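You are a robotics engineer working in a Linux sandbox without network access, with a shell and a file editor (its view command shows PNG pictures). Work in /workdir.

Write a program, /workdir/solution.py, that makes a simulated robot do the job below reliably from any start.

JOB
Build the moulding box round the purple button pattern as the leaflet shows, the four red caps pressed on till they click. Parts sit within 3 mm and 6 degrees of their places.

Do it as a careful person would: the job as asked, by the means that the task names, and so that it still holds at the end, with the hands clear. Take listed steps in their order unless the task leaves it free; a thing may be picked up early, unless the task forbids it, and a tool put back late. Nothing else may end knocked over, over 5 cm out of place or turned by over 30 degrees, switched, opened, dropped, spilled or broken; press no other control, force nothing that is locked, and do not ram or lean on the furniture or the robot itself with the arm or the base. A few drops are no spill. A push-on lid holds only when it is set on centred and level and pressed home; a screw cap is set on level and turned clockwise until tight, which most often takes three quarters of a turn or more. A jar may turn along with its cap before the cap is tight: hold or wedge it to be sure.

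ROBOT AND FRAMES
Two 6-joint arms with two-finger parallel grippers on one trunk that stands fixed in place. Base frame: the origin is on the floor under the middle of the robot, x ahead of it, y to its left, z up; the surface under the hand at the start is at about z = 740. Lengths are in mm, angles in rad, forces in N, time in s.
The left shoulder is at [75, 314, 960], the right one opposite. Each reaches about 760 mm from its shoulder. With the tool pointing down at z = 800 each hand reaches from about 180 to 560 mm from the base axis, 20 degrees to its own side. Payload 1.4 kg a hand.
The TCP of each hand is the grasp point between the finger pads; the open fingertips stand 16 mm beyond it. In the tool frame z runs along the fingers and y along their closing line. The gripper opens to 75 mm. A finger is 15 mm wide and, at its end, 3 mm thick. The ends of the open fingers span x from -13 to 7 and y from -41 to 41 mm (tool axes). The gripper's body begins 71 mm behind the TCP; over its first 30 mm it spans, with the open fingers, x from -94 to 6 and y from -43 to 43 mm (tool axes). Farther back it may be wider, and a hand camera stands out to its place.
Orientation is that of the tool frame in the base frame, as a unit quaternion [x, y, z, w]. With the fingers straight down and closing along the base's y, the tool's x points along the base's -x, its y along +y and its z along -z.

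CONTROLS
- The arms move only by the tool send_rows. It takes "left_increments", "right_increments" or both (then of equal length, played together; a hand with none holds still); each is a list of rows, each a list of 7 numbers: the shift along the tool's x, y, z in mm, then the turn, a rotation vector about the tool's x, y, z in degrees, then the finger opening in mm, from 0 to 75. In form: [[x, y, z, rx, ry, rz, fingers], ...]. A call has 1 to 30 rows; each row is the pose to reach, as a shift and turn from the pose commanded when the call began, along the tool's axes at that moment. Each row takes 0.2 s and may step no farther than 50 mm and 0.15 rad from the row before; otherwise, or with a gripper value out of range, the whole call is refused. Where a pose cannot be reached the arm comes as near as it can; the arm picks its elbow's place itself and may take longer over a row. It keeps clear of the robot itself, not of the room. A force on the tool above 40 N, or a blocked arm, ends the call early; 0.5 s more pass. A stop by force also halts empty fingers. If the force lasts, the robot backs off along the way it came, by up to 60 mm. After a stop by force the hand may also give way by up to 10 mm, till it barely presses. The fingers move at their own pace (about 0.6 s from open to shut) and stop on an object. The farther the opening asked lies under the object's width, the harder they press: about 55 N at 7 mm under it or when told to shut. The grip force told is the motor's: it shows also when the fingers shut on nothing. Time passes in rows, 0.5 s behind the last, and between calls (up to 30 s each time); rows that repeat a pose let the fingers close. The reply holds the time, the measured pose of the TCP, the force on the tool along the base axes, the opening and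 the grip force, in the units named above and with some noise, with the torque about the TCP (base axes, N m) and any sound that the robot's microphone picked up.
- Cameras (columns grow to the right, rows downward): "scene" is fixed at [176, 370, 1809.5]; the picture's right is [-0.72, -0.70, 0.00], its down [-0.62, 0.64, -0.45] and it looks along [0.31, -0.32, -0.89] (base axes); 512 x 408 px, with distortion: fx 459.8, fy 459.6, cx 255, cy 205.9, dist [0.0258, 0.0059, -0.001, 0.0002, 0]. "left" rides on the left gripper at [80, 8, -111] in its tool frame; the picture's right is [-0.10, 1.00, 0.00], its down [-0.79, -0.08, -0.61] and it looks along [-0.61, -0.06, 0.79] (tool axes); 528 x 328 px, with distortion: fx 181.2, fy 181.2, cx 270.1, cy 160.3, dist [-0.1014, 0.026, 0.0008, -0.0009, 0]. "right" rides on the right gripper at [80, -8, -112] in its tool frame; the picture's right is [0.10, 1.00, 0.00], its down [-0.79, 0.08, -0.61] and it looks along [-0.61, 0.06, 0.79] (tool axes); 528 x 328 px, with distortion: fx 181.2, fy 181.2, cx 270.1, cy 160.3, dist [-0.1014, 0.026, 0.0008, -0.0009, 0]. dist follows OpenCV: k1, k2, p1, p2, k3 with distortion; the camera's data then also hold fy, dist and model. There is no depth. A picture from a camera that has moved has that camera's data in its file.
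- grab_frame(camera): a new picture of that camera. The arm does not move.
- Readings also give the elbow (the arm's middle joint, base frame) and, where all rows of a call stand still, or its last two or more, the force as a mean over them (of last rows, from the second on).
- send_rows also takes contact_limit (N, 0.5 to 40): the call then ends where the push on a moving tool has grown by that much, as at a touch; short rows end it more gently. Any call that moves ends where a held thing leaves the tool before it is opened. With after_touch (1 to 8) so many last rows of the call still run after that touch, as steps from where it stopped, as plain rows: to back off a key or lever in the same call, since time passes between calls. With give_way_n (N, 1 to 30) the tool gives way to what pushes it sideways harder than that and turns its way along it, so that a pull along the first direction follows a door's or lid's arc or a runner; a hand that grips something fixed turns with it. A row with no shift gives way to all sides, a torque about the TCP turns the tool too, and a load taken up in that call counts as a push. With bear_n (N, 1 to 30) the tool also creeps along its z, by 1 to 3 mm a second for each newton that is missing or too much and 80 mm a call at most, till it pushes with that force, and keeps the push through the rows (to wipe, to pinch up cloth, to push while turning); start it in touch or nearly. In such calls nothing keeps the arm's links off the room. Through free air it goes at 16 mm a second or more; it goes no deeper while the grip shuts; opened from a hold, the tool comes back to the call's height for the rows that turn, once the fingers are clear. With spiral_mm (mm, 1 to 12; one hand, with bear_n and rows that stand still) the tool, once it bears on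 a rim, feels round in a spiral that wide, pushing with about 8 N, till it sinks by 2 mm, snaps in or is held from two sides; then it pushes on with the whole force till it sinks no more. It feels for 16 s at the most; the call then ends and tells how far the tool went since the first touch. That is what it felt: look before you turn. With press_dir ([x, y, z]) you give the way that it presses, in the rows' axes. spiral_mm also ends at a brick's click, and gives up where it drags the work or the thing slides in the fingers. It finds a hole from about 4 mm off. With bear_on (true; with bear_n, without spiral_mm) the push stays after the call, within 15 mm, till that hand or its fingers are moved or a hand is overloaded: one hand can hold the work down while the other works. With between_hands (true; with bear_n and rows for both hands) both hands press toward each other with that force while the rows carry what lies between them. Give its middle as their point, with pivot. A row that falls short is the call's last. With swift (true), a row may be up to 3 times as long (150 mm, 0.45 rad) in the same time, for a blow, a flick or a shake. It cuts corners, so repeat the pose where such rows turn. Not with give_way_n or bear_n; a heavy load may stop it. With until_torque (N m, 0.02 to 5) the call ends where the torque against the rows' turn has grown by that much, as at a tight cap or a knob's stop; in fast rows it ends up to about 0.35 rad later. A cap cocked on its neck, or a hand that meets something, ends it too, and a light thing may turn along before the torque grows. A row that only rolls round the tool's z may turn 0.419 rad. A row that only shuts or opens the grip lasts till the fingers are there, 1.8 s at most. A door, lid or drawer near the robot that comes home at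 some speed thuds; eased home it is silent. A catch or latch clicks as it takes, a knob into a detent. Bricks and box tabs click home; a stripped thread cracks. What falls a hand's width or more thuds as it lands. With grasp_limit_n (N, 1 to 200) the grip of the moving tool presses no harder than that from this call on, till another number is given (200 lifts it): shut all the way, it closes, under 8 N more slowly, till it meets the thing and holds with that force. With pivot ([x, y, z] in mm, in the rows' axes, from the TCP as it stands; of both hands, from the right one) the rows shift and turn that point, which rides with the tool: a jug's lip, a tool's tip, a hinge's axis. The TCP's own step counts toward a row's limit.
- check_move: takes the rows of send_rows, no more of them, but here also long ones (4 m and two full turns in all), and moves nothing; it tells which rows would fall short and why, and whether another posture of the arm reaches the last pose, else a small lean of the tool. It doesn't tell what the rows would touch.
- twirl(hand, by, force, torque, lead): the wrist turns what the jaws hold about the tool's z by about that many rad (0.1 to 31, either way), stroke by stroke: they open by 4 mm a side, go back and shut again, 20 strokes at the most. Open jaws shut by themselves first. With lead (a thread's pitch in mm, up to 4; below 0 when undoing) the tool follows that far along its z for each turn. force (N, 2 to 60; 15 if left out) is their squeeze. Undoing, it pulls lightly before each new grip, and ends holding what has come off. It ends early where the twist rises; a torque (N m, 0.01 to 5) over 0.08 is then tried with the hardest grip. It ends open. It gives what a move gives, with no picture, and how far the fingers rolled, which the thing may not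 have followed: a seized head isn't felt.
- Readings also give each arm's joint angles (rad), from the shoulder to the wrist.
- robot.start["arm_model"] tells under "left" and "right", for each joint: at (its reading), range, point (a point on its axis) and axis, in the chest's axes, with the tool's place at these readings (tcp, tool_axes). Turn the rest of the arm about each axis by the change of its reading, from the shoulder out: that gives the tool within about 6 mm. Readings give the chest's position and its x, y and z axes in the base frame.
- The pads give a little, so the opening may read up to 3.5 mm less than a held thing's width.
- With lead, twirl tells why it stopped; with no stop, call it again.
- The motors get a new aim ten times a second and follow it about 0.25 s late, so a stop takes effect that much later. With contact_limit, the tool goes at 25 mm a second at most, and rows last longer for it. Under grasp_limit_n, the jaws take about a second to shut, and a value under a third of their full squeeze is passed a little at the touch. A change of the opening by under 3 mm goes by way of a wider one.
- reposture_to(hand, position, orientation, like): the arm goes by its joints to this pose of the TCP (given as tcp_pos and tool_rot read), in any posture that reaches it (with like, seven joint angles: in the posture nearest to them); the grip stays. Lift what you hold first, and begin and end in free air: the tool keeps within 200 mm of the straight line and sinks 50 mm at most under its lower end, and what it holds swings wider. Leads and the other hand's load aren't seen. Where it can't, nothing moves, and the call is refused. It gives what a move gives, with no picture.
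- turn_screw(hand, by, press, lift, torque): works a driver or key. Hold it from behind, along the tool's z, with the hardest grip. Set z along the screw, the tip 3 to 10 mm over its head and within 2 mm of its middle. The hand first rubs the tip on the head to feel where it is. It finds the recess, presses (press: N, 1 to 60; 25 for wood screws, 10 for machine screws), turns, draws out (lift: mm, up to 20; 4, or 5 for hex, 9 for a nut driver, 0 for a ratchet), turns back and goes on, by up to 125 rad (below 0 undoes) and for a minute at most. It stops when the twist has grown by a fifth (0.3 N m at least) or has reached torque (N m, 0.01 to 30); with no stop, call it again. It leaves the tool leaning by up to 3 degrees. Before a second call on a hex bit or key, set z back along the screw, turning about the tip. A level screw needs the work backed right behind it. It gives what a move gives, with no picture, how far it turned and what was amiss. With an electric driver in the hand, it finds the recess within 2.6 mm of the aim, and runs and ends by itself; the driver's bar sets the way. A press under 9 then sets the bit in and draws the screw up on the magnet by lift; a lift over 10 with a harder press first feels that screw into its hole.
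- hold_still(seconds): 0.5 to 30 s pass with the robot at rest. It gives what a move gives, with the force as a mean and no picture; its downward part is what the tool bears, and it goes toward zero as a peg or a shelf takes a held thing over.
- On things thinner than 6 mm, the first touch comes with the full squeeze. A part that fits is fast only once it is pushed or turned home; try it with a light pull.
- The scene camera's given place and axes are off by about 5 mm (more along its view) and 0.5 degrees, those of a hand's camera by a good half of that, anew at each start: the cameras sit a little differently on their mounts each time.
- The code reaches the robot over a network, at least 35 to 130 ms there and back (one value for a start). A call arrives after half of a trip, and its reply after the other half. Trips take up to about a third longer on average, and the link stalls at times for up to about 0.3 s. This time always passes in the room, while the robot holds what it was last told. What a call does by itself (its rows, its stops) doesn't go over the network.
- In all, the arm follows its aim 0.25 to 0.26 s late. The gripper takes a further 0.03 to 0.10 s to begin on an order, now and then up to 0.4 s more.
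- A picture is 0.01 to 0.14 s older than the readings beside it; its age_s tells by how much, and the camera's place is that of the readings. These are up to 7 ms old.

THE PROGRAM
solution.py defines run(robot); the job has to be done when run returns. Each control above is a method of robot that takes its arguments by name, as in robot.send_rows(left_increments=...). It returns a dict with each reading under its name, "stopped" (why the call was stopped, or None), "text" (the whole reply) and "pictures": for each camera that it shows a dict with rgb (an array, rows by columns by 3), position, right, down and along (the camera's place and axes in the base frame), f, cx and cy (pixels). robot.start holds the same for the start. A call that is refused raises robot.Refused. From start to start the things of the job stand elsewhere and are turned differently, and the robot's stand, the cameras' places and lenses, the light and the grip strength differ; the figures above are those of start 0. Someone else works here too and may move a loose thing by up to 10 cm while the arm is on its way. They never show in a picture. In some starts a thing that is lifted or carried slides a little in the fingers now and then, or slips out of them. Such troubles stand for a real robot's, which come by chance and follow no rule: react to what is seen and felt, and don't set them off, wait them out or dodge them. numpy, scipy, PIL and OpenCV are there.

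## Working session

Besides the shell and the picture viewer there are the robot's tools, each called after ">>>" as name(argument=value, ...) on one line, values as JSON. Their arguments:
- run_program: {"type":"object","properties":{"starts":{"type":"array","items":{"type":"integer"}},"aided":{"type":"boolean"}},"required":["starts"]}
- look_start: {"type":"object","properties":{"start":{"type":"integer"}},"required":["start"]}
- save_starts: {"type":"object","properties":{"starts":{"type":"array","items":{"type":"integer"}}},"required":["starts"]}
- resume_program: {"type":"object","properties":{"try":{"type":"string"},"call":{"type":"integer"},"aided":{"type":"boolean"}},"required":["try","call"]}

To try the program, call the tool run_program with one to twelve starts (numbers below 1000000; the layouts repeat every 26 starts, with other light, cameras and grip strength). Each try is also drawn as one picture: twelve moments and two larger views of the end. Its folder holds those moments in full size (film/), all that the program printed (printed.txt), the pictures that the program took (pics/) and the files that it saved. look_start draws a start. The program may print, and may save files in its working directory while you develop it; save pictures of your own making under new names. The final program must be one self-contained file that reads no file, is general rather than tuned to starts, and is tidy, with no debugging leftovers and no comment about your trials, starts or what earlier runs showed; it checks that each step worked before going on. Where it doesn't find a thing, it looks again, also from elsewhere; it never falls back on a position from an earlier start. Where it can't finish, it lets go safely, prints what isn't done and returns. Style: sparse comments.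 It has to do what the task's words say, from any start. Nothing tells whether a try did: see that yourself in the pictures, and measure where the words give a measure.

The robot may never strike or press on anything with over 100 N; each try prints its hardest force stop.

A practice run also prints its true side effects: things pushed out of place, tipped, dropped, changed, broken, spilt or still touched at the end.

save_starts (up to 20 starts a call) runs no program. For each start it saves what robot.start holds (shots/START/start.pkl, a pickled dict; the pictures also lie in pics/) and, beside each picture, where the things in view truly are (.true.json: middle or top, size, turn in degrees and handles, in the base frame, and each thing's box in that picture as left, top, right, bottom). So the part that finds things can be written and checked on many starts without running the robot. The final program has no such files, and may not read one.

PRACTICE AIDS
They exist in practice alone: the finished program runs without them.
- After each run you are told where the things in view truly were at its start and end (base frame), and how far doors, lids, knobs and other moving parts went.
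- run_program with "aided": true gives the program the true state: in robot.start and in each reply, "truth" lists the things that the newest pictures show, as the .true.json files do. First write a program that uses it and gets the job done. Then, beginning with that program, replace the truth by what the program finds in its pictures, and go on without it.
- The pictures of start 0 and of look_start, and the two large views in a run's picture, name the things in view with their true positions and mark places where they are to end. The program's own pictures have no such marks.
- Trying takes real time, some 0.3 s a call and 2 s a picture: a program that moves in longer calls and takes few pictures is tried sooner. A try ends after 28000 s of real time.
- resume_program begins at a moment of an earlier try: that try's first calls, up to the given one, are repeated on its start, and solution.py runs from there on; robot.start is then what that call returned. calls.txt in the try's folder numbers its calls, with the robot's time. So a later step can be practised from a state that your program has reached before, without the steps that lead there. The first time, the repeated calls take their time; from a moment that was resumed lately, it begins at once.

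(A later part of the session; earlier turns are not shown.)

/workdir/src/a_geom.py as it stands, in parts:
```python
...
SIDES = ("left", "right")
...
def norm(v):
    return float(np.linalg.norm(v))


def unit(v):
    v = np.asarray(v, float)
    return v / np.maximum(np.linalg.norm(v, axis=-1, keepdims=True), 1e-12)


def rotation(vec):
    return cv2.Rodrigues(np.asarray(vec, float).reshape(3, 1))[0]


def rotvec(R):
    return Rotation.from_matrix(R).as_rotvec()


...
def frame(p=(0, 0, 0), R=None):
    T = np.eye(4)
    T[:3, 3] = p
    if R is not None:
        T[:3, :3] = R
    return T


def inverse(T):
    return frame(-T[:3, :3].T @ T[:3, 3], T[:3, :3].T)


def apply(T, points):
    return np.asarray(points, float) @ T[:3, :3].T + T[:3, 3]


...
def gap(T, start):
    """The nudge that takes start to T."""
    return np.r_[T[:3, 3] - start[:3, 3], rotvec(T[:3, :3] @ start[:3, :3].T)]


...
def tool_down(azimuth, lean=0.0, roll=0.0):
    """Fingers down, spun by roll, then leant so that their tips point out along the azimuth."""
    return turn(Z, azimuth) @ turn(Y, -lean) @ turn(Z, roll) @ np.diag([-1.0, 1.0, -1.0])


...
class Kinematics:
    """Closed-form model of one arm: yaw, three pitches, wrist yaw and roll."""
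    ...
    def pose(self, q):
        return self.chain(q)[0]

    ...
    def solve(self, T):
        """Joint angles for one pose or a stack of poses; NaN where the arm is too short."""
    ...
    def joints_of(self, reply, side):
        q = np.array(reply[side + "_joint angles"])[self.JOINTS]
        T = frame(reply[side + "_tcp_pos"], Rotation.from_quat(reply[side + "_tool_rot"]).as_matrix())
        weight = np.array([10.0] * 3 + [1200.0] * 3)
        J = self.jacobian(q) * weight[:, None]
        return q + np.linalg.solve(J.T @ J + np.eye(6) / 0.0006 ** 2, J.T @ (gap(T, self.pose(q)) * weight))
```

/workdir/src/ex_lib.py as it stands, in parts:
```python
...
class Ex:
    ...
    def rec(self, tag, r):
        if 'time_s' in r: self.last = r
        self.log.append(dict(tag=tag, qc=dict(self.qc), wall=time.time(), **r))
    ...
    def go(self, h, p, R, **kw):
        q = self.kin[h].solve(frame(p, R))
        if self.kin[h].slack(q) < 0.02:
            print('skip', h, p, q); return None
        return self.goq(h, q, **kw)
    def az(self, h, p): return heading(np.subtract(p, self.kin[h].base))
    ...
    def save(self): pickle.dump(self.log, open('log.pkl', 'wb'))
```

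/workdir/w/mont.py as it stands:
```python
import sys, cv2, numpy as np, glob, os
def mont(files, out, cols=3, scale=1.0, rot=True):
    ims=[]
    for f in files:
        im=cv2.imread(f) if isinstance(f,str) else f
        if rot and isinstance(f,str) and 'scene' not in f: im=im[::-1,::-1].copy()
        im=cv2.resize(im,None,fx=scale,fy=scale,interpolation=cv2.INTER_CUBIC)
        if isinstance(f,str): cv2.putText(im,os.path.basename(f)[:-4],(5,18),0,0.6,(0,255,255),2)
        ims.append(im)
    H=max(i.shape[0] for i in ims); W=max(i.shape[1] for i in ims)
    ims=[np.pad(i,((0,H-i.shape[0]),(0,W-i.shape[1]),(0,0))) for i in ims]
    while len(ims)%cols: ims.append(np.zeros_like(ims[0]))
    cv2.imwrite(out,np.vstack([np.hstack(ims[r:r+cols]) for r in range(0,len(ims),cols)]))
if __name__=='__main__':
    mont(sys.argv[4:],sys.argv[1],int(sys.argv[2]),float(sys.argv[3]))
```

```bash
cd /workdir && grep -v -e '^left' -e chest -e elbow runs/006_start0/t.txt; python3 -c "import matplotlib" ; cat > w/plot.py <<'EOF'
import cv2, numpy as np
def plots(series, out, cols=3, size=(520,340)):
    ims=[]
    for title, curves in series:
        im=np.full((size[1],size[0],3),255,np.uint8)
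        xs=np.concatenate([np.asarray(c[0],float) for c in curves]); ys=np.concatenate([np.asarray(c[1],float) for c in curves])
        x0,x1,y0,y1=xs.min(),xs.max()+1e-9,ys.min(),ys.max()+1e-9
        f=lambda x,y:(int(50+(x-x0)/(x1-x0)*(size[0]-60)),int(size[1]-25-(y-y0)/(y1-y0)*(size[1]-50)))
        for t in np.linspace(0,1,5):
            y=y0+t*(y1-y0); x=x0+t*(x1-x0)
            cv2.line(im,f(x0,y),f(x1,y),(220,)*3); cv2.putText(im,'%.3g'%y,(2,f(x0,y)[1]+4),0,0.4,(0,0,0))
            cv2.line(im,f(x,y0),f(x,y1),(220,)*3); cv2.putText(im,'%.3g'%x,(f(x,y0)[0]-15,size[1]-8),0,0.4,(0,0,0))
        for c,col in zip(curves,[(200,0,0),(0,0,220),(0,150,0),(0,150,220),(150,0,150),(0,0,0)]*3):
            P=[f(a,b) for a,b in zip(c[0],c[1])]
            if len(c)<3:
                for a,b in zip(P,P[1:]): cv2.line(im,a,b,col)
            for a in P: cv2.circle(im,a,2,col,-1)
        cv2.putText(im,title,(60,15),0,0.5,(0,0,0)); ims.append(im)
    while len(ims)%cols: ims.append(np.full_like(ims[0],255))
    cv2.imwrite(out,np.vstack([np.hstack(ims[r:r+cols]) for r in range(0,len(ims),cols)]))
EOF
cat > w/t.py <<'EOF'
exec(open('src/a_geom.py').read())
import pickle,sys; sys.path.insert(0,'w')
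from plot import plots
np.set_printoptions(precision=1,suppress=True,linewidth=200)
L=pickle.load(open('runs/006_start0/log.pkl','rb')); h='right'
K=Kinematics(L[0]['arm_model'][h],L[0]['chest position'])
R=[r for r in L if r['tag'] in('ramp','still')]
Q=np.array([K.joints_of(r,h) for r in R]); C=np.array([r['qc'][h] for r in R])
plots([(f'j{j}',[((C[:,j]-C[0,j])*1e3,(Q[:,j]-C[0,j])*1e3)]) for j in range(6)],'w/a.png')
for r in L[-16:]: print(r['tag'],r['time_s'],r[h+'_tcp_pos'],r[h+'_contact_force'],(K.joints_of(r,h)-r['qc'][h])*1e3)
EOF
python3 w/t.py
```

```text
time_s: 136.5
right_tcp_pos: [454.4, -298.9, 766.9]
right_tool_rot: [-0.001, 0.995, -0.002, 0.098]
right_contact_force: [-0.7, 0.5, 1.8]
right_ft_torque: [-0.09, -0.04, -0.01]
right_width: 0.1
right_finger_force: 42.0
right_joint angles: [0.005, 0.696, 0.0, 1.759, 0.492, 1.576, 0.002]
right joints allow a turn about the tool's z of: [2.094, -2.094]
stopped in row 17 (right hand): the force on the tool changed by as much as was asked; the commanded pose now lies on the row's line, as far along as the tool got

time_s: 142.1
right_tcp_pos: [454.5, -298.9, 764.6]
right_tool_rot: [-0.001, 0.996, -0.003, 0.094]
right_contact_force: [-9.6, 0.9, 12.2]
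right_mean force: [-7.79, 0.27, 8.81]
right_ft_torque: [-0.02, 0.08, -0.05]
right_width: 0.1
right_finger_force: 42.4
right_joint angles: [0.005, 0.707, 0.0, 1.751, 0.497, 1.576, 0.002]
right joints allow a turn about the tool's z of: [2.094, -2.094]

time_s: 160.0
right_tcp_pos: [454.9, -300.2, 764.9]
right_tool_rot: [-0.002, 0.996, 0.001, 0.093]
right_contact_force: [2.4, 2.0, 12.4]
right_mean force: [-3.0, 0.44, 12.33]
right_ft_torque: [-0.08, 0.29, 0.01]
right_width: 0.1
right_finger_force: 42.4
right_joint angles: [0.0, 0.707, 0.0, 1.747, 0.499, 1.569, -0.005]
right joints allow a turn about the tool's z of: [2.094, -2.094]
the right tool went since the first touch: [0.1, -0.2, 0.0]

ramp 115.2 [489.7, -251.1, 869.4] [-2.8, -1.7, 2.4] [ -8.2 -26.   -5.  -17.6 -15.8 -14.2]
still 117.8 [489.5, -251.0, 869.1] [-4.6, -1.3, 1.7] [ -8.  -25.3  -5.  -17.2 -15.9 -14.1]
still 120.4 [489.3, -250.7, 868.7] [-3.5, -1.2, 1.0] [ -7.5 -24.7  -4.5 -17.3 -16.  -13.9]
still 123.0 [489.1, -250.5, 868.5] [-4.0, -1.6, 1.1] [ -6.7 -24.9  -3.4 -17.6 -15.7 -13.7]
still 125.6 [489.0, -250.4, 868.2] [-3.3, -1.4, 1.4] [ -6.4 -24.4  -3.1 -17.8 -15.8 -14.3]
still 128.2 [489.0, -250.4, 868.1] [-4.0, -0.6, 1.3] [ -6.  -23.6  -3.7 -17.3 -14.5 -14.1]
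still 130.9 [488.8, -250.3, 867.8] [-3.3, -2.4, 2.0] [ -5.8 -23.2  -3.3 -17.4 -14.6 -14. ]
pre 132.2 [447.4, -298.9, 802.6] [0.2, 0.8, 4.0] [  5.2 -32.3  -3.   37.3   5.8   1.4]
touch 136.5 [454.4, -298.9, 766.9] [-0.7, 0.5, 1.8] [  4.8 -66.5 -11.6  57.4   5.1   2. ]
after 137.5 [454.4, -298.9, 766.9] [0.1, 0.5, 1.3] [  4.8 -66.5 -11.6  57.4   5.1   2. ]
after 138.5 [454.4, -298.9, 767.0] [-0.3, 0.6, 1.5] [  4.8 -66.7 -11.6  57.5   5.1   2. ]
after 139.5 [454.4, -298.9, 767.0] [0.4, 0.0, 1.5] [  4.8 -66.7 -11.6  57.5   5.1   2. ]
bear 142.1 [454.5, -298.9, 764.6] [-9.6, 0.9, 12.2] [  5.  -55.7 -20.   62.4   5.7   2. ]
after 143.1 [454.5, -298.9, 764.6] [-10.6, 0.4, 13.2] [  5.  -55.7 -20.   62.4   5.7   2. ]
spiral 160.0 [454.9, -300.2, 764.9] [2.4, 2.0, 12.4] [ -0.6 -54.8 -23.2  65.2  -1.8  -4.9]
up 161.6 [448.1, -301.2, 782.2] [7.6, -0.2, -2.7] [  -3.7 -123.6   16.7   81.1   -3.2   -5.3]Traceback (most recent call last):
  File "<string>", line 1, in <module>
    import matplotlib
ModuleNotFoundError: No module named 'matplotlib'
```

View /workdir/w/a.png

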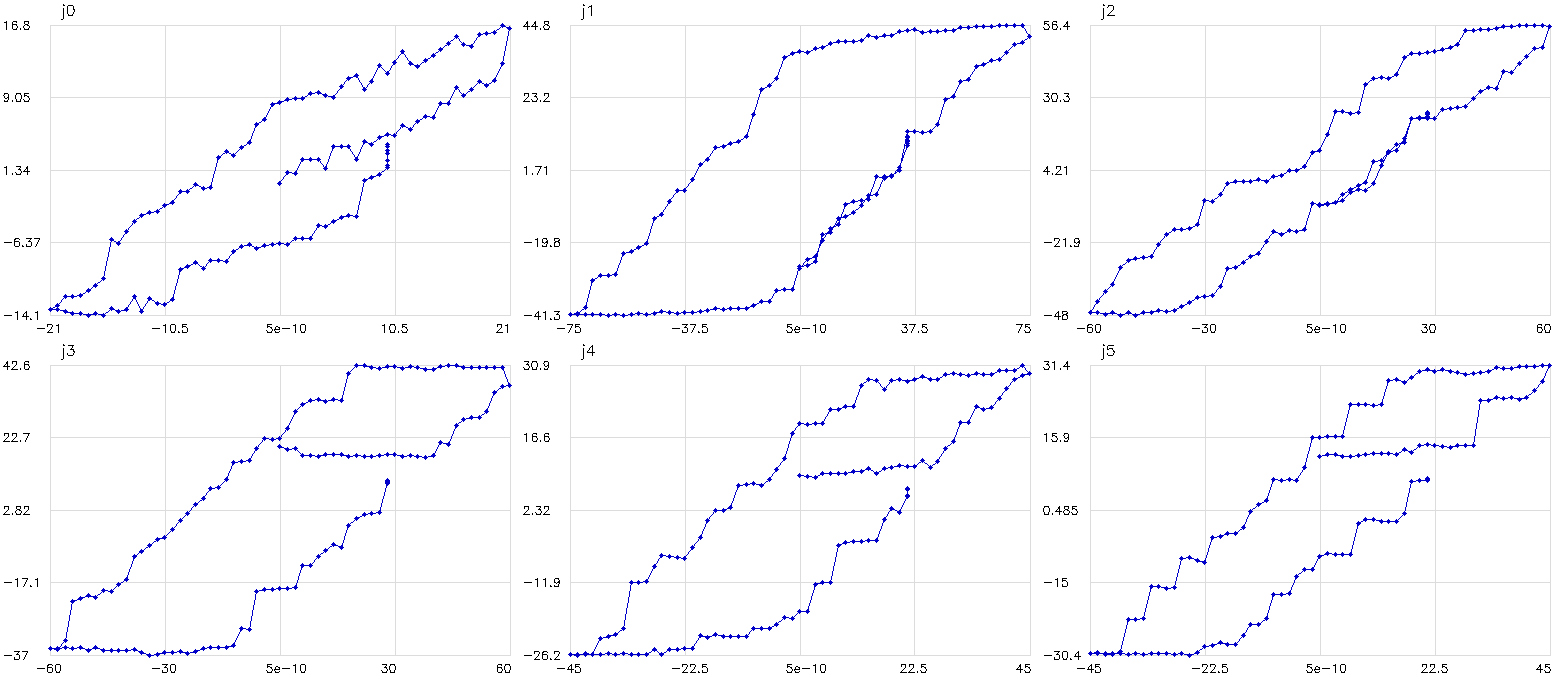

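```bash
cd /workdir && cat >> src/ex_lib.py <<'EOF'
    def play(self, h, qs, tag='play', w=None, **kw):
        K = self.kin[h]; T0 = K.pose(self.qc[h]); w = self.w[h] if w is None else w
        rows = [[*map(float, (inverse(T0) @ T)[:3, 3]), *map(float, np.degrees(rotvec(T0[:3, :3].T @ T[:3, :3]))), float(w)] for T in map(K.pose, qs)]
        r = self.robot.send_rows(**{h + '_increments': rows}, **kw)
        self.qc[h] = np.array(qs[-1]); self.w[h] = w; self.rec(tag, r); self.log[-1]['qs'] = np.array(qs)
        return r
EOF
cat > src/ex4.py <<'EOF'
def run(robot):
    E = Ex(robot); rng = np.random.default_rng(0)
    try:
        h = 'right'; K = E.kin[h]
        p = np.array([540, -300, 900.]); E.go(h, p, tool_down(E.az(h, p), 20), w=0, quiet=True)
        F = np.array([6, 30, 19, 22, 15, 15]) / 1000
        for n in (1, 2):
            for k in range(70):
                q = E.q(h); a = rng.choice([-1, 1], 6) * (F + rng.uniform(-0.004, 0.016, 6))
                E.play(h, [q + a] * n + [q + np.sign(a) * np.maximum(0, np.abs(a) - F) * 0.5], tag=f'pulse{n}'); E.log[-1]['a'] = a; E.log[-1]['q0'] = q
        for n, A in ((12, 0.012), (24, 0.012)):
            for k in range(14):
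                q = E.q(h) + rng.uniform(-0.01, 0.01, 6)
                E.play(h, [q + (-1) ** i * (F * 0.8 + (A + 0.3 * F) * (1 - i / n)) for i in range(n)] + [q], tag=f'dither{n}')
    finally:
        E.save()
EOF
cat src/a_geom.py src/ex_lib.py src/ex4.py > solution.py
```

```text
(no output)
```

>>> run_program(starts=[0])

```text
start 0: the program crashed; ended at 162 s after 142 calls; force stops 0; side effects: none; picture: runs/007_start0/film.png
truly, at the start (base frame, mm): purple button pattern middle [369.0, 282.0, 758.0], turned 179.0 degrees; green locating cone middle [517.0, 275.0, 759.0], turned -149.0 degrees; notched mould wall middle [545.0, 275.0, 773.0], turned -90.0 degrees; short mould wall middle [425.0, 275.0, 773.0], turned -90.0 degrees; green locating cone middle [322.0, 135.0, 759.0], turned -106.0 degrees; notched mould wall middle [605.0, 275.0, 773.0], turned -90.0 degrees; short mould wall middle [485.0, 275.0, 773.0], turned -90.0 degrees; grey sprue bridge middle [370.0, -242.0, 759.0], turned -23.0 degrees; yellow sprue pin middle [521.0, -179.0, 784.0], turned -17.0 degrees; red post cap middle [569.0, -320.0, 756.0], turned -137.0 degrees; red post cap middle [323.0, 30.0, 756.0], turned -59.0 degrees; red post cap middle [605.0, -122.0, 756.0], turned -31.0 degrees; red post cap middle [351.0, -27.0, 756.0], turned -139.0 degrees; slotted mould base middle [515.0, 30.0, 786.0], turned -90.0 degrees; mould work board middle [580.0, 30.0, 757.0], turned -90.0 degrees
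truly, at the end (base frame, mm): purple button pattern middle [369.0, 282.0, 758.0], turned 179.0 degrees; green locating cone middle [517.0, 275.0, 759.0], turned -149.0 degrees; notched mould wall middle [545.0, 275.0, 773.0], turned -90.0 degrees; short mould wall middle [425.0, 275.0, 773.0], turned -90.0 degrees; green locating cone middle [322.0, 135.0, 759.0], turned -106.0 degrees; notched mould wall middle [605.0, 275.0, 773.0], turned -90.0 degrees; short mould wall middle [485.0, 275.0, 773.0], turned -90.0 degrees; grey sprue bridge middle [370.0, -242.0, 759.0], turned -23.0 degrees; yellow sprue pin middle [521.0, -179.0, 784.0], turned -17.0 degrees; red post cap middle [569.0, -320.0, 756.0], turned -137.0 degrees; red post cap middle [323.0, 30.0, 756.0], turned -59.0 degrees; red post cap middle [605.0, -122.0, 756.0], turned -31.0 degrees; red post cap middle [351.0, -27.0, 756.0], turned -139.0 degrees; slotted mould base middle [515.0, 30.0, 786.0], turned -90.0 degrees
Traceback (most recent call last):
  File "solution.py", line 234, in run
    E.play(h, [q + (-1) ** i * (F * 0.8 + (A + 0.3 * F) * (1 - i / n)) for i in range(n)] + [q], tag=f'dither{n}')
    ~~~~~~^^^^^^^^^^^^^^^^^^^^^^^^^^^^^^^^^^^^^^^^^^^^^^^^^^^^^^^^^^^^^^^^^^^^^^^^^^^^^^^^^^^^^^^^^^^^^^^^^^^^^^^^
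  File "solution.py", line 218, in play
    r = self.robot.send_rows(**{h + '_increments': rows}, **kw)
Refused: row 2 steps farther than a row can; nothing moved
```

```bash
cd /workdir && cat > w/t.py <<'EOF'
exec(open('src/a_geom.py').read())
import pickle,sys; sys.path.insert(0,'w')
from plot import plots
np.set_printoptions(precision=1,suppress=True,linewidth=200)
L=pickle.load(open('runs/007_start0/log.pkl','rb')); h='right'
K=Kinematics(L[0]['arm_model'][h],L[0]['chest position'])
D={}
for n in (1,2):
    R=[r for r in L if r['tag']==f'pulse{n}']
    D[n]=(np.array([r['a'] for r in R])*1e3,np.array([K.joints_of(r,h)-r['q0'] for r in R])*1e3)
plots([(f'j{j}',[(D[n][0][:,j],D[n][1][:,j],'.') for n in (1,2)]) for j in range(6)],'w/a.png')
for t in ('dither12','dither24'):
    e=np.array([K.joints_of(r,h)-r['qc'][h] for r in L if r['tag']==t])*1e3
    p=np.array([gap(K.pose(K.joints_of(r,h)),K.pose(r['qc'][h]))[:3] for r in L if r['tag']==t])
    print(t,e.mean(0),e.std(0),p.mean(0),p.std(0))
print([r['time_s'] for r in L[2:6]],[r['time_s'] for r in L[-3:]], set(r['stopped'] for r in L))
EOF
python3 w/t.py
```

```text
dither12 nan nan nan nan
dither24 nan nan nan nan
[3.8, 4.8, 5.9, 6.9] [159.5, 160.7, 161.9] {None}/workdir/w/t.py:15: RuntimeWarning: Mean of empty slice.
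  print(t,e.mean(0),e.std(0),p.mean(0),p.std(0))
numpy/_core/_methods.py:144: RuntimeWarning: invalid value encountered in scalar divide
  ret = ret.dtype.type(ret / rcount)
numpy/_core/_methods.py:222: RuntimeWarning: Degrees of freedom <= 0 for slice
  ret = _var(a, axis=axis, dtype=dtype, out=out, ddof=ddof,
numpy/_core/_methods.py:180: RuntimeWarning: invalid value encountered in divide
  arrmean = um.true_divide(arrmean, div, out=arrmean,
numpy/_core/_methods.py:214: RuntimeWarning: invalid value encountered in scalar divide
  ret = ret.dtype.type(ret / rcount)
```

View /workdir/w/a.png

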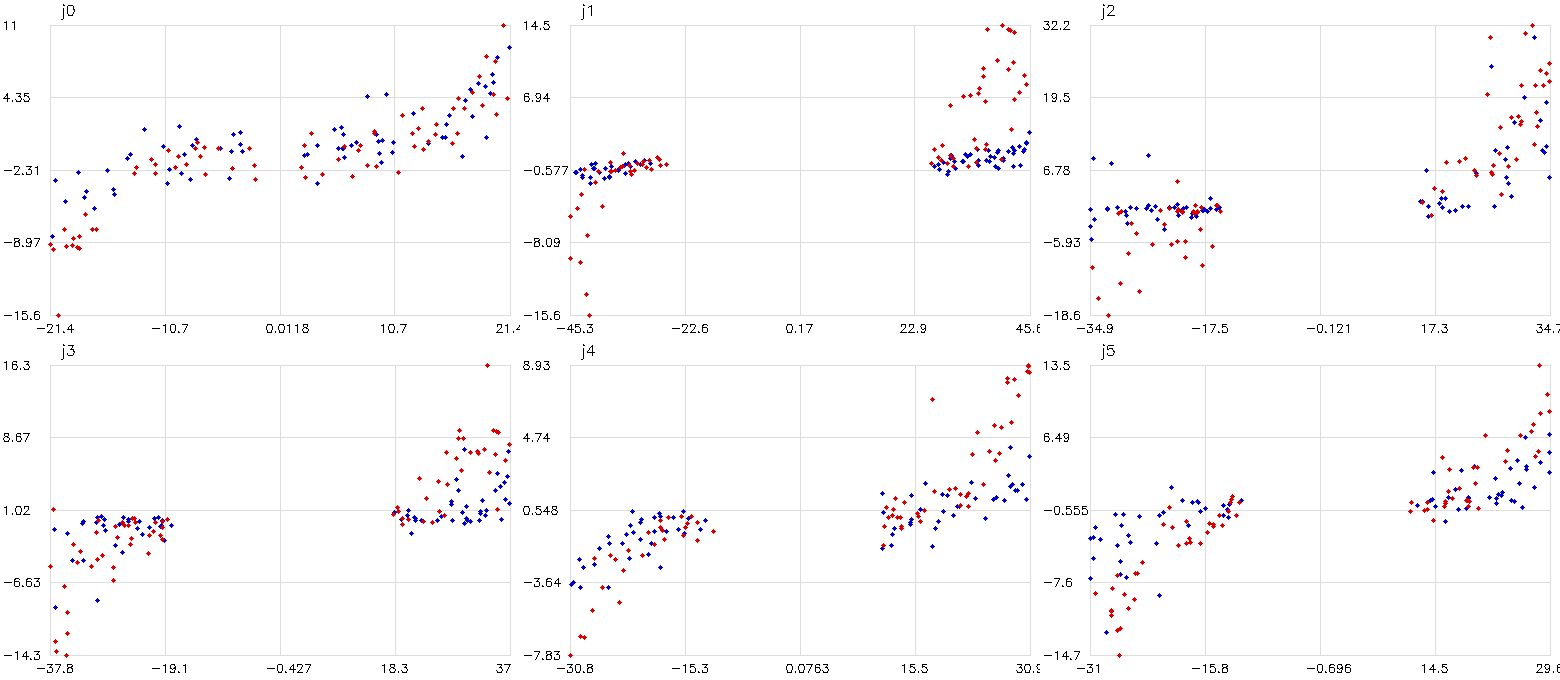

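```bash
cd /workdir && cat > src/b_shapes.py <<'EOF'


# ---------------------------------------------------------------- shapes

COLOURS = {
    "table": (150, 152, 155), "board": (190, 152, 118), "wood": (215, 170, 105), "plate": (240, 236, 226),
    "paper": (240, 236, 228), "post": (105, 107, 112), "steel": (150, 148, 145), "finger": (48, 48, 48),
    "red": (235, 70, 58), "green": (75, 175, 75), "yellow": (245, 205, 45), "blue": (95, 155, 210),
    "purple": (180, 120, 215), "grey": (118, 120, 124), "hole": (25, 25, 25),
}
STUFF = list(COLOURS)
PALETTE = np.array(list(COLOURS.values()), float)


class Solid:
    """The convex hull of some points. Only marked solids are matched against pictures."""

    def __init__(self, points, stuff, marked=True):
        hull = ConvexHull(points)
        points = np.asarray(points, float)
        same = np.abs(hull.equations[:, None] - hull.equations).max(-1) < 1e-5
        first, face = np.unique(same.argmax(1), return_inverse=True)
        self.planes = hull.equations[first]
        self.corners = points[hull.vertices]
        edges = [(*np.delete(hull.simplices[i], k), face[i], face[n])
                 for i, row in enumerate(hull.neighbors) for k, n in enumerate(row) if face[i] < face[n]]
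        edges = np.array(edges)
        self.ends, self.faces = points[edges[:, :2]], self.planes[edges[:, 2:]]
        self.stuff, self.marked = STUFF.index(stuff), marked
        self.centre = (self.corners.min(0) + self.corners.max(0)) / 2
        self.radius = np.linalg.norm(self.corners - self.centre, axis=1).max()


def box(x, y, z, stuff, bevel=0.0, marked=True):
    corners = np.array(list(itertools.product(x, y, z)), float)
    inward = np.sign(corners.mean(0) - corners) * bevel
    return Solid(np.vstack([corners + inward * (1 - axis) for axis in np.eye(3)]), stuff, marked)


def lathe(profile, stuff, at=(0, 0, 0), facets=24, marked=True):
    a = np.arange(facets) * 2 * math.pi / facets
    grow = 1 + (1 - math.cos(math.pi / facets)) * 2 / 3
    rings = [np.c_[r * grow * np.cos(a), r * grow * np.sin(a), z + 0 * a] for r, z in profile]
    return Solid(np.vstack(rings) + at, stuff, marked)


class Shape:
    """A rigid union of convex solids."""

    def __init__(self, solids):
        self.solids = solids
        self.centres = np.array([s.centre for s in solids])
        self.radii = np.array([s.radius for s in solids])
        self.stuffs = np.array([s.stuff for s in solids])
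        self.corners = np.vstack([s.corners for s in solids])
        marked = [s for s in solids if s.marked]
        self.ends = np.vstack([s.ends for s in marked] + [np.zeros((0, 2, 3))])
        self.faces = np.vstack([s.faces for s in marked] + [np.zeros((0, 2, 4))])
        self.owner = np.repeat([i for i, s in enumerate(solids) if s.marked], [len(s.ends) for s in marked]).astype(int)

    def cast(self, origin, rays):
        """Distance, solid and surface normal of each unit ray's first hit."""
        depth, which, normal = np.full(len(rays), np.inf), np.zeros(len(rays), int), np.zeros((len(rays), 3))
        offset = self.centres - origin
        along = rays @ offset.T
        near = ((offset ** 2).sum(1) - along ** 2 < self.radii ** 2) & (along > -self.radii)
        for k in np.flatnonzero(near.any(0)):
            rows, planes = np.flatnonzero(near[:, k]), self.solids[k].planes
            slope = rays[rows] @ planes[:, :3].T
            slope[np.abs(slope) < 1e-9] = 1e-9
            t = -(planes[:, :3] @ origin + planes[:, 3]) / slope
            entries = np.where(slope < 0, t, -np.inf)
            entry = entries.max(1)
            hit = (entry < np.where(slope > 0, t, np.inf).min(1)) & (entry > 0) & (entry < depth[rows])
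            rows = rows[hit]
            depth[rows], which[rows], normal[rows] = entry[hit], k, planes[entries[hit].argmax(1), :3]
        return depth, which, normal

    def outline(self, eye):
        """Edges that are silhouettes or sharp creases from this point of view."""
        front = self.faces[:, :, :3] @ eye + self.faces[:, :, 3] > 0
        sharp = (self.faces[:, 0, :3] * self.faces[:, 1, :3]).sum(1) < 0.5
        keep = (front[:, 0] != front[:, 1]) | (front[:, 0] & sharp)
        return self.ends[keep], self.owner[keep]

    def clearance(self, points, reach):
        """A lower bound on each point's distance from the shape; negative inside, reach at most."""
        result = np.full(len(points), float(reach))
        apart = (points ** 2).sum(1)[:, None] - 2 * points @ self.centres.T + (self.centres ** 2).sum(1)
        near = apart < (self.radii + reach) ** 2
        for k in np.flatnonzero(near.any(0)):
            rows, planes = np.flatnonzero(near[:, k]), self.solids[k].planes
            result[rows] = np.minimum(result[rows], (points[rows] @ planes[:, :3].T + planes[:, 3]).max(1))
        return result


class Body:
    def __init__(self, shape, pose, marked=True):
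        self.shape, self.pose, self.marked = shape, pose, marked
EOF
cat > src/c_vision.py <<'EOF'


# ---------------------------------------------------------------- pictures

def features(rgb):
    """Log brightness and two chroma channels."""
    rgb = np.asarray(rgb, np.float32)
    r, g, b = rgb[..., 0], rgb[..., 1], rgb[..., 2]
    total = r + g + b + 36
    return np.stack([np.log(total), 6 * (r - g) / total, 6 * (b - (r + g) / 2) / total], -1)


def sample(image, uv):
    grid = np.asarray(uv, np.float32).reshape(len(uv), -1, 2)
    values = cv2.remap(image, grid, None, cv2.INTER_LINEAR, borderMode=cv2.BORDER_REPLICATE)
    return values.reshape(uv.shape[:-1] + image.shape[2:])


class Picture:
    """One camera frame. Its pose has x to the right, y down and z along the view."""

    def __init__(self, data, balance=(1, 1, 1)):
        self.raw = np.asarray(data["rgb"], np.float32)
        self.rebalance(balance)
        self.size = np.array(self.raw.shape[1::-1])
        self.focal = np.array([data["f"], data.get("fy", data["f"])], float)
        self.centre = np.array([data["cx"], data["cy"]], float)
        self.dist = np.array(data.get("dist", np.zeros(5)), float)
        axes = Rotation.from_matrix(np.array([data["right"], data["down"], data["along"]]).T).as_matrix()
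        self.read = frame(data["position"], axes)
        self.pose = self.read.copy()

    def rebalance(self, balance):
        self.rgb = self.raw * np.float32(balance)
        self.features = features(self.rgb)

    def bend(self, xy):
        k1, k2, p1, p2, k3 = self.dist
        x, y = xy[..., 0], xy[..., 1]
        r2 = x * x + y * y
        radial = 1 + r2 * (k1 + r2 * (k2 + r2 * k3))
        return np.stack([x * radial + 2 * p1 * x * y + p2 * (r2 + 2 * x * x),
                         y * radial + 2 * p2 * x * y + p1 * (r2 + 2 * y * y)], -1)

    def pixels(self, points):
        local = apply(inverse(self.pose), points)
        xy = np.clip(local[..., :2] / np.maximum(local[..., 2:], 1.0), -3, 3)
        return np.where(local[..., 2:] > 15, self.bend(xy) * self.focal + self.centre, -1e4)

    def slopes(self, points):
        """Change of each point's pixel with its position."""
        return np.stack([self.pixels(points + 0.05 * a) - self.pixels(points - 0.05 * a) for a in np.eye(3)], -1) * 10

    def rays(self, uv):
        goal = (np.asarray(uv, float) - self.centre) / self.focal
        xy = goal.copy()
        for _ in range(9):
            xy += (goal - self.bend(xy)) * 0.9
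        return unit(np.concatenate([xy, np.ones_like(xy[..., :1])], -1)) @ self.pose[:3, :3].T

    def inside(self, uv, margin=3):
        return ((uv > margin) & (uv < self.size - 1 - margin)).all(-1)

    def on_level(self, uv, z):
        rays, eye = self.rays(uv), self.pose[:3, 3]
        return eye + rays * ((z - eye[2]) / np.minimum(rays[..., 2], -1e-3))[..., None]


def cast(eye, rays, bodies):
    """Distance, body, stuff and normal of each ray's first hit; body -1 where there is none."""
    n = len(rays)
    depth, body, stuff, normal = np.full(n, np.inf), np.full(n, -1), np.zeros(n, int), np.tile(Z, (n, 1))
    for i, b in enumerate(bodies):
        R = b.pose[:3, :3]
        d, which, facing = b.shape.cast((eye - b.pose[:3, 3]) @ R, rays @ R)
        hit = d < depth
        depth[hit], body[hit], stuff[hit], normal[hit] = d[hit], i, b.shape.stuffs[which[hit]], facing[hit] @ R.T
    return depth, body, stuff, normal


class Edges:
    """Points on the model's visible edges, with the colour step that the picture should show there."""

    def __init__(self, picture, bodies, spacing=3.0):
        eye = picture.pose[:3, 3]
        ends, body, solid, pitch = [], [], [], []
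        for i, b in enumerate(bodies):
            if b.marked:
                lines, owner = b.shape.outline(apply(inverse(b.pose), eye))
                ends.append(apply(b.pose, lines))
                body.append(np.full(len(lines), i))
                solid.append(owner)
                pitch.append(np.clip(b.shape.radii[owner] / 50, 0.6, 2.5) * spacing)
        ends, body, solid, pitch = (np.concatenate(a) for a in (ends, body, solid, pitch))
        line, share = self.spread(picture, ends, pitch)
        points = ends[line, 0] + (ends[line, 1] - ends[line, 0]) * share[:, None]
        uv = picture.pixels(points)
        keep = picture.inside(uv)
        keep[keep] = cast(eye, unit(points[keep] - eye), bodies)[0] > np.linalg.norm(points[keep] - eye, axis=1) - 0.6
        line, self.points, self.uv = line[keep], points[keep], uv[keep]
        self.body, self.solid = body[line], solid[line]
        self.slopes = picture.slopes(self.points)
        self.tangent = unit(np.einsum("nij,nj->ni", self.slopes, ends[line, 1] - ends[line, 0]))
        self.normal = self.tangent[:, ::-1] * [1, -1]
        self.describe(picture, bodies)

    @staticmethod
    def spread(picture, ends, pitch):
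        """Shares along the lines that lie about evenly spaced in the picture."""
        cuts = np.ceil(np.linalg.norm(ends[:, 1] - ends[:, 0], axis=1) / 25).astype(int)
        line = np.repeat(np.arange(len(ends)), cuts)
        start = (np.arange(len(line)) - np.repeat(np.cumsum(cuts) - cuts, cuts)) / cuts[line]
        a, b = (picture.pixels(ends[line, 0] + (ends[line, 1] - ends[line, 0]) * s[:, None])
                for s in (start, start + 1 / cuts[line]))
        shown = picture.inside(a, -60) & picture.inside(b, -60)
        length = np.where(shown, np.linalg.norm(b - a, axis=1) / pitch[line], 0)
        total = np.cumsum(length)
        marks = np.arange(0.5, total[-1], 1.0) if len(total) else np.zeros(0)
        piece = np.searchsorted(total, marks)
        return line[piece], start[piece] + (1 - (total[piece] - marks) / length[piece]) / cuts[line[piece]]

    def describe(self, picture, bodies):
        probes = self.uv[:, None] + self.normal[:, None] * np.array([-0.5, 0.5, -1.8, 1.8])[:, None]
        _, body, stuff, normal = cast(picture.pose[:3, 3], picture.rays(probes.reshape(-1, 2)), bodies)
        shade = np.where(stuff == STUFF.index("paper"), 1, 0.58 + 0.42 * np.clip(normal[:, 2], -0.4, 1))
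        look = features(PALETTE[stuff] * shade[:, None]).reshape(-1, 4, 3)
        body, stuff = body.reshape(-1, 4), stuff.reshape(-1, 4)
        self.step, self.stuffs = look[:, 1] - look[:, 0], stuff[:, :2]
        self.outward = (body[:, 0] == self.body).astype(float) - (body[:, 1] == self.body)
        self.contrast = np.linalg.norm(self.step, axis=1)
        plain = np.linalg.norm(look[:, 2:] - look[:, :2], axis=2).max(1) < 0.5 * self.contrast
        self.select(plain & (self.contrast > 0.25) & (body[:, :2] >= 0).all(1))

    def select(self, keep):
        for name, value in list(vars(self).items()):
            setattr(self, name, value[keep])

    def motion(self, about):
        """Change of each pixel as the point is nudged about a centre: n x 2 x 6."""
        arm = self.points - about
        return np.concatenate([self.slopes, np.cross(arm[:, None], self.slopes)], -1)

    def find(self, picture, reach):
        """Offsets along the normals to the picture's edges, and whether there is one."""
        s = np.arange(-reach - 2.5, reach + 2.6, 0.5)
        line = self.uv[:, None] + self.normal[:, None] * s[:, None]
        rgb = sum(sample(picture.rgb, line + t * self.tangent[:, None]) for t in (-0.7, 0, 0.7)) / 3
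        look = features(rgb)
        rise = (look[:, 4:] - look[:, :-4]) @ (self.step / self.contrast[:, None] ** 2)[:, :, None]
        rise = rise[:, 3:-3, 0]
        score = np.minimum(rise, 0.6 + 0.1 * rise) * np.exp(-0.5 * (s[5:-5] / (1.2 * reach)) ** 2)
        rows, k = np.arange(len(rgb)), score.argmax(1)
        found = rise[rows, k] > 0.22
        window = rgb[rows[:, None], k[:, None] + np.arange(11)]
        change = window[:, 8:10].mean(1) - window[:, 1:3].mean(1)
        change -= 0.5 * change.mean(1, keepdims=True)
        slope = np.einsum("nkc,nc->nk", window[:, 2:] - window[:, :-2], unit(change))
        slope = np.maximum(slope - 0.35 * slope[:, 2:7].max(1, keepdims=True), 0) + 1e-9
        return s[k + 5] + slope @ np.arange(-2, 2.1, 0.5) / slope.sum(1), found
EOF
cat > w/models0.py <<'EOF'
PAR=dict(px=52.,py=68.,pw=13.,sw=4.,sd=4.5,pt=18.,ph=68.,sr=3.,sh=75.,hx=85.,hy=100.,kx=28.,ky=41.,kd=4.,gy=53.,gr=3.,gh=5.,
  bx0=-200.,bx1=330.,by0=-370.,by1=370.,bt=9.,lx0=140.,lz0=0.,lx1=300.,lz1=265.,ly=200.,hox=35.,hoy=-185.,how=18.,hoh=26.,
  rg=4.,rw=8.,rh=10.,rl=45.,rs=32.,wh=47.5,nw=16.,nd=6.,brw=12.,brl=30.,brh=7.,brg=1.)
def fixture(P):
    g=type('P',(),P); S=[]
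    S.append(box((g.bx0,g.bx1),(g.by0,g.by1),(-g.bt,0),'board'))
    S.append(box((-230,700),(-700,700),(-40,-g.bt),'table',marked=False))
    S.append(box((-g.hx,g.hx),(-g.hy,g.hy),(0,g.pt-g.kd),'plate'))
    for s in (-1,1):
        S.append(box((s*g.kx,s*g.hx),(-g.hy,g.hy),(0,g.pt),'plate'))
        S.append(box((-g.hx,g.hx),(s*g.ky,s*g.hy),(0,g.pt),'plate'))
        S.append(lathe([(g.gr,g.pt),(g.gr,g.pt+g.gh-1),(g.gr-1,g.pt+g.gh)],'steel',(0,s*g.gy,0),8))
        for t in (-1,1):
            def b(x,y): S.append(box(s*(g.px+np.array(x)),t*(g.py+np.array(y)),(g.pt,g.ph),'post'))
            b((-g.sd,g.pw),(-g.sd,g.pw)); b((g.sw,g.pw),(-g.pw,g.pw)); b((-g.pw,g.pw),(g.sw,g.pw)); b((-g.pw,-g.sw),(-g.pw,-g.sw))
            S.append(lathe([(g.sr,g.ph),(g.sr,g.sh-1),(g.sr-1,g.sh)],'steel',(s*g.px,t*g.py,0),8))
            x0,y0=g.hx+g.brg,g.hy+g.brg
            S.append(box(s*np.array([x0,x0+g.brw]),t*np.array([y0-g.brl,y0+g.brw]),(0,g.brh),'wood'))
            S.append(box(s*np.array([x0-g.brl,x0+g.brw]),t*np.array([y0,y0+g.brw]),(0,g.brh),'wood'))
        for x,l in ((-90,g.rs),(-30,g.rs),(30,g.rl),(90,g.rl)):
            S.append(box((x+s*g.rg,x+s*(g.rg+g.rw)),(245-l,245+l),(0,g.rh),'wood'))
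    for x in (-90,-30): S.append(box((x-3,x+3),(245-46.5,245+46.5),(0,g.wh),'blue'))
    for x in (30,90):
        S.append(box((x-3,x+3),(245-62.5,245+62.5),(0,g.wh-g.nd),'blue'))
        for s in (-1,1): S.append(box((x-3,x+3),(245+s*g.nw,245+s*62.5),(0,g.wh),'blue'))
    S.append(Solid([(x+d,y,z) for x,z in ((g.lx0,g.lz0),(g.lx1,g.lz1)) for y in (-g.ly,g.ly) for d in (0,2)],'paper'))
    S.append(box((g.hox-g.how,g.hox+g.how),(g.hoy-g.how,g.hoy+g.how),(0,g.hoh),'wood'))
    return Shape(S)
def gripper(w):
    S=[]
    for s in (-1,1):
        y=s*w/2
        S.append(Solid([(x,y+s*t,z) for x,t,z in [(7,0,16),(7,3,16),(-4,0,16),(-4,3,16),(6,0,-71),(6,20,-71),(-70,0,-71),(-70,20,-71)]],'finger',False))
    S.append(box((-94,8),(-50,50),(-170,-71),'finger',marked=False))
    return Shape(S)
EOF
cat > w/dev.py <<'EOF'
import pickle, sys, time, glob, json
sys.path.insert(0,'/workdir/w')
for f in ['a_geom','b_shapes','c_vision']: exec(compile(open(f'/workdir/src/{f}.py').read(),f,'exec'))
np.set_printoptions(precision=2,suppress=True,linewidth=200)
def shots(run):
    L=pickle.load(open(f'/workdir/runs/{run}/log.pkl','rb')); out=[]
    K={h:Kinematics(L[0]['arm_model'][h],L[0]['chest position']) for h in SIDES}
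    mount={h:inverse(K[h].pose(K[h].joints_of(L[0],h)))@Picture(L[0]['pictures'][h]).read for h in SIDES}
    for r in L:
        if 'time_s' in r: last=r
        for c,d in r['pictures'].items():
            p=Picture(d); p.cam=c; p.reply=last; p.tag=r['tag']
            if c!='scene': p.width=last[c+'_width']; p.mount=mount[c]; p.kin=K[c]; p.q=K[c].joints_of(last,c); p.qc=r['qc'][c]
            out.append(p)
    return out
def overlay(p,E,off=None,s=3,crop=None,gamma=0.8):
    im=cv2.resize((255*(np.clip(p.raw,0,255)/255)**gamma).astype(np.uint8)[:,:,::-1],None,fx=s,fy=s,interpolation=cv2.INTER_CUBIC)
    for i,(u,t) in enumerate(zip(E.uv,E.tangent)):
        c=(0,255,0) if off is None or abs(off[i])<0.7 else (0,0,255)
        a,b=((u+0.5+k*0.5*t)*s-0.5 for k in (-1,1))
        cv2.line(im,tuple(int(v*16) for v in a),tuple(int(v*16) for v in b),c,1,cv2.LINE_AA,4)
    if getattr(p,'cam','')!='scene': im=im[::-1,::-1].copy()
    if crop: im=im[crop[1]*s:crop[3]*s,crop[0]*s:crop[2]*s]
    return im
from mont import mont
EOF
cat > w/t.py <<'EOF'
exec(open('w/dev.py').read()); exec(open('w/models0.py').read())
S=shots('005_start0'); F=fixture(PAR); B=frame([515,30,749]); ims=[]
for i in (3,5,8,50):
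    p=S[i]; bodies=[Body(F,B)]
    if p.cam!='scene': bodies.append(Body(gripper(p.width),p.pose@inverse(p.mount),False))
    t=time.time(); E=Edges(p,bodies); print(len(E.uv),time.time()-t)
    ims.append(overlay(p,E,s=2))
mont(ims,'w/a.png',2,0.8)
EOF
python3 w/t.py
```

```text
977 0.09691309928894043
1675 0.11261820793151855
1300 0.08481001853942871
1071 0.11513829231262207
```

View /workdir/w/a.png

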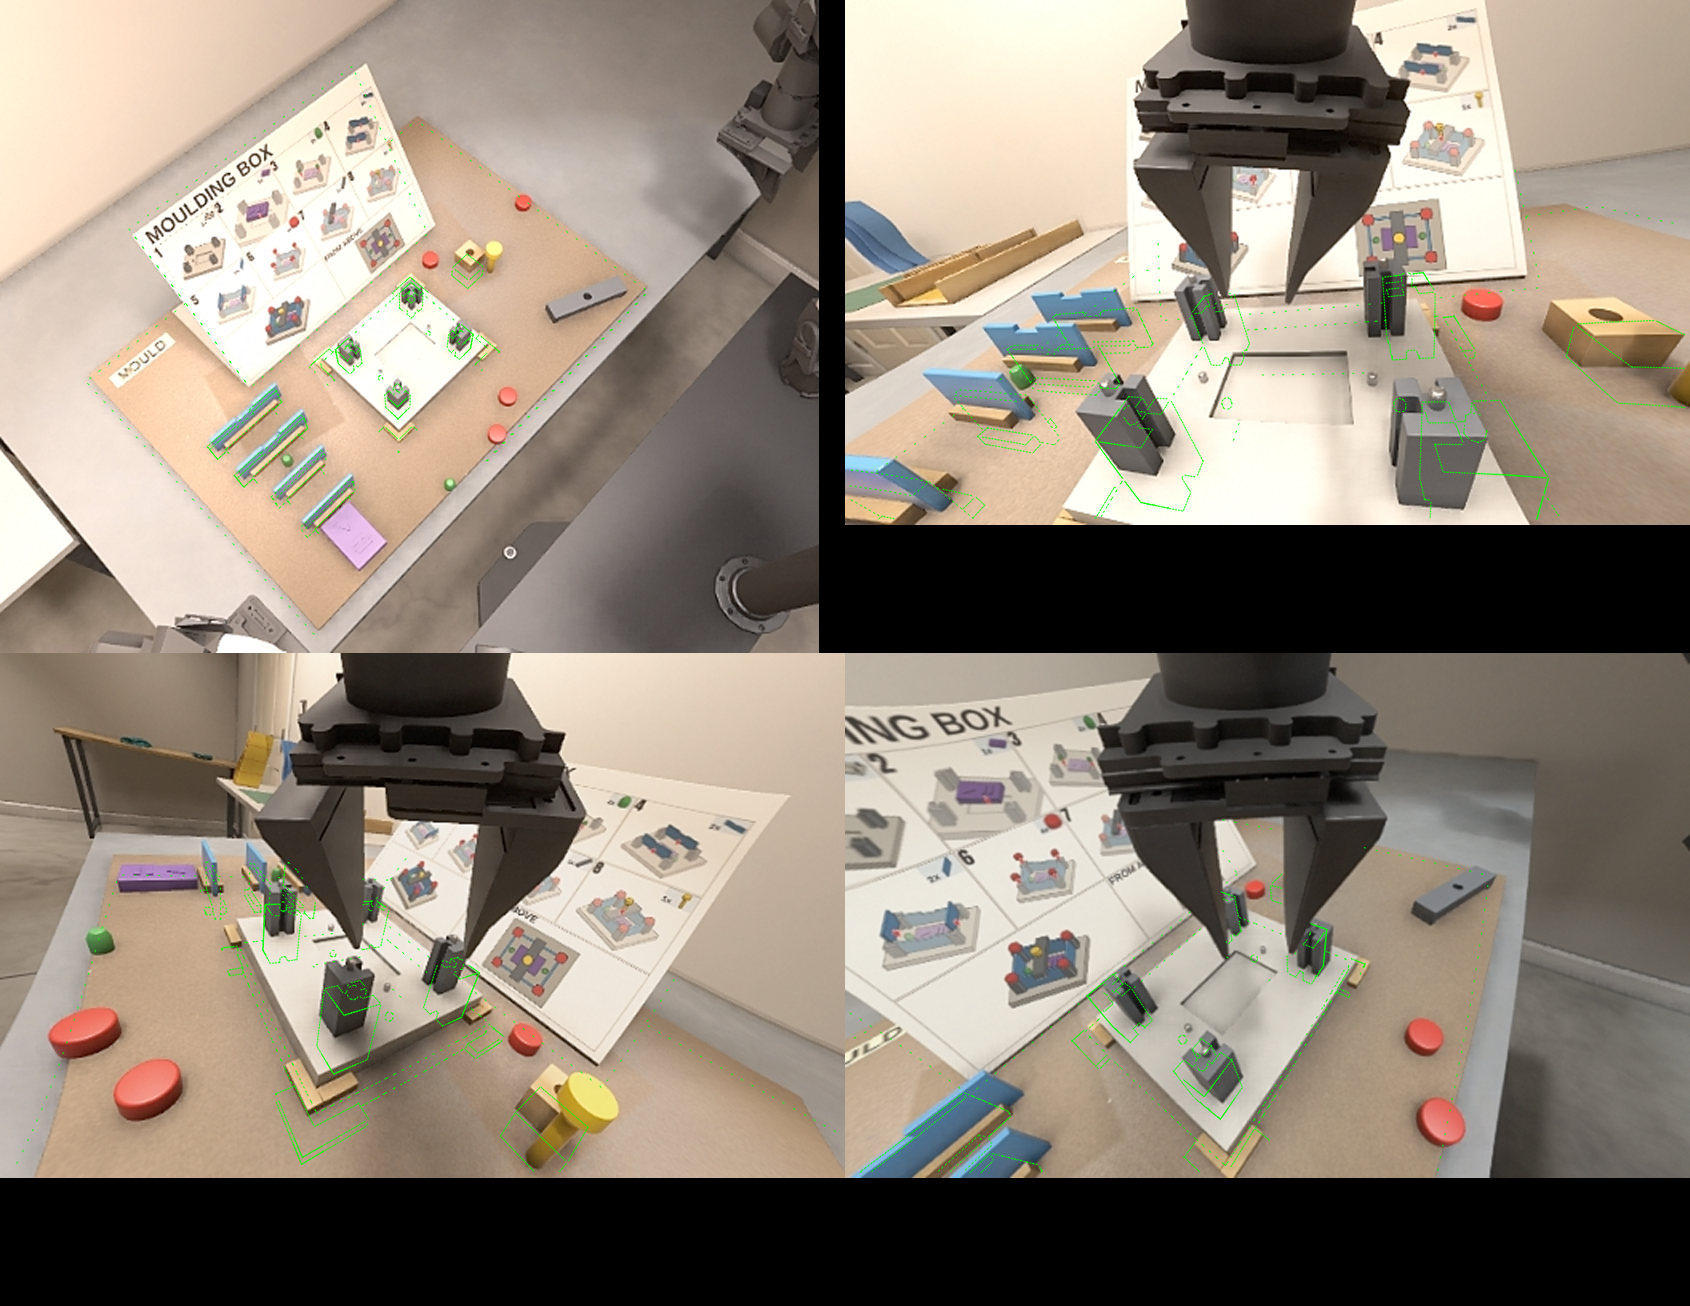

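```bash
cd /workdir && cat >> src/c_vision.py <<'EOF'


def search(picture, edges, about, spread, rng, blurs, hidden=None, tries=500):
    """The nudge of the edges, within the given covariance, that lays them best on the picture."""
    some = rng.permutation(len(edges.uv))[:320]
    arm, normal = (edges.points[some] - about).astype(np.float32), edges.normal[some].astype(np.float32)
    step = (edges.step[some] / edges.contrast[some, None] ** 2).astype(np.float32)
    root, view = np.linalg.cholesky(spread + 1e-12 * np.eye(6)), picture.pose[:3, :3]
    draws = rng.normal(size=(3 * tries, 6))
    draws[0] = 0
    for blur in blurs:
        image = cv2.GaussianBlur(picture.features, (0, 0), blur * 0.7)
        if hidden is not None:
            image[hidden] = np.nan
        nudges = draws @ root.T
        R = (view.T @ Rotation.from_rotvec(nudges[:, 3:]).as_matrix()).astype(np.float32)
        t = ((about + nudges[:, :3] - picture.pose[:3, 3]) @ view).astype(np.float32)
        local = arm @ R.transpose(0, 2, 1) + t[:, None]
        uv = picture.bend(local[..., :2] / np.maximum(local[..., 2:], 10)) * np.float32(picture.focal)
        uv += np.float32(picture.centre)
        rise = ((sample(image, uv + normal * blur) - sample(image, uv - normal * blur)) * step).sum(-1)
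        rise = np.where(picture.inside(uv, 1) & np.isfinite(rise), np.clip(rise, -0.2, 0.7), 0.12)
        score = rise.mean(1) - 0.002 * (draws ** 2).sum(1)
        elite = draws[np.argsort(-score)[:tries // 20]]
        jitter = np.cov(elite.T) * 0.5 + 0.002 * np.eye(6)
        parents = elite[(rng.random(tries) ** 2 * len(elite)).astype(int)]
        draws = np.vstack([elite[:5], parents + rng.multivariate_normal(np.zeros(6), jitter, tries)])
    return root @ elite[0], float(score.max())


def robust_step(design, offsets, found, information, pull, scale, noise=0.9):
    """Robust least squares with a prior that pulls the step toward pull."""
    step = np.zeros(design.shape[1])
    for width in (2 * scale, 1.4 * scale, scale, scale):
        weight = found / (1 + ((offsets - design @ step) / width) ** 2) ** 2 / noise ** 2
        total = design.T @ (design * weight[:, None]) + information
        step = np.linalg.solve(total, design.T @ (weight * offsets) + information @ pull)
    return step, total, offsets - design @ step
EOF
cat > w/fit0.py <<'EOF'
rng=np.random.default_rng(0)
def maskof(p,G):
    uv=np.stack(np.meshgrid(np.arange(0,p.size[0],4),np.arange(0,p.size[1],4)),-1).reshape(-1,2)+1.5
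    m=(cast(p.pose[:3,3],p.rays(uv),[G])[1]>=0).reshape(p.size[1]//4,-1).astype(np.uint8)
    return cv2.resize(cv2.dilate(m,np.ones((3,3))),tuple(p.size),interpolation=cv2.INTER_NEAREST)>0
def locate(p,fixed,coarse=True,sig=(8,0.05),stages=(5,3,2)):
    def bodies(): return fixed+([Body(gripper_c(p.width),p.pose@inverse(p.mount),False)] if p.cam!='scene' else [])
    about=(p.pose@inverse(p.mount))[:3,3] if p.cam!='scene' else p.pose[:3,3].copy()
    hid=maskof(p,bodies()[-1]) if p.cam!='scene' else None
    def move(d): p.pose=inverse(frame(about+d[:3],rotation(d[3:]))@frame(-about))@p.pose
    if coarse:
        for k,bl in ((1,(12,10,8,6,5)),(0.35,(5,4,3,2.5,2))):
            E=Edges(p,bodies(),4)
            if len(E.uv)<20: return None
            d,sc=search(p,E,about,np.diag([sig[0]**2]*3+[sig[1]**2]*3)*k*k,rng,bl,hid); move(d)
    for reach in stages:
        E=Edges(p,bodies()); off,ok=E.find(p,reach)
        if hid is not None: ok&=~hid[E.uv[:,1].astype(int),E.uv[:,0].astype(int)]
        A=np.einsum('ni,nij->nj',E.normal,E.motion(about))
        d,tot,res=robust_step(A,off,ok,np.diag([1/100]*3+[1/0.05**2]*3),np.zeros(6),reach*0.4); move(d)
    p.E,p.res,p.ok,p.about=E,res,ok,about
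    p.quality=np.mean(ok&(np.abs(res)<1))
    return p.quality
import functools
@functools.lru_cache(None)
def _g(w): return gripper(w)
def gripper_c(w): return _g(round(w))
EOF
cat > w/t.py <<'EOF'
exec(open('w/dev.py').read()); exec(open('w/models0.py').read()); exec(open('w/fit0.py').read())
S=shots('005_start0'); F=fixture(PAR); B=frame([515,30,749]); ims=[]
for i in (3,5,8,50,60,20):
    p=S[i]
    t=time.time(); q=locate(p,[Body(F,B)],sig=(8,0.05) if p.cam!='scene' else (5,0.01)); print(q,time.time()-t,gap(p.pose,p.read)*[1,1,1,57,57,57])
    ims.append(overlay(p,p.E,p.res,s=2))
mont(ims,'w/a.png',2,0.8)
EOF
python3 w/t.py
```

```text
0.6986444212721585 1.3864572048187256 [-4.07  0.27  3.06  0.36  0.21  0.12]
0.5170893054024256 2.2340071201324463 [-4.16 -1.88 -1.05 -3.49  2.96 -1.88]
0.5029838022165388 1.812769889831543 [-6.27 -8.89  2.93 -3.18  2.5  -1.66]
0.6026711185308848 1.6172962188720703 [-6.23  3.12 -1.55  0.32 -0.55  2.53]
0.5773624091381101 1.2900302410125732 [-8.18  4.08 -0.83 -0.87  0.88  1.84]
0.5295983086680761 1.192378044128418 [ -5.4  -10.97   1.85  -2.99   2.28  -1.54]
```

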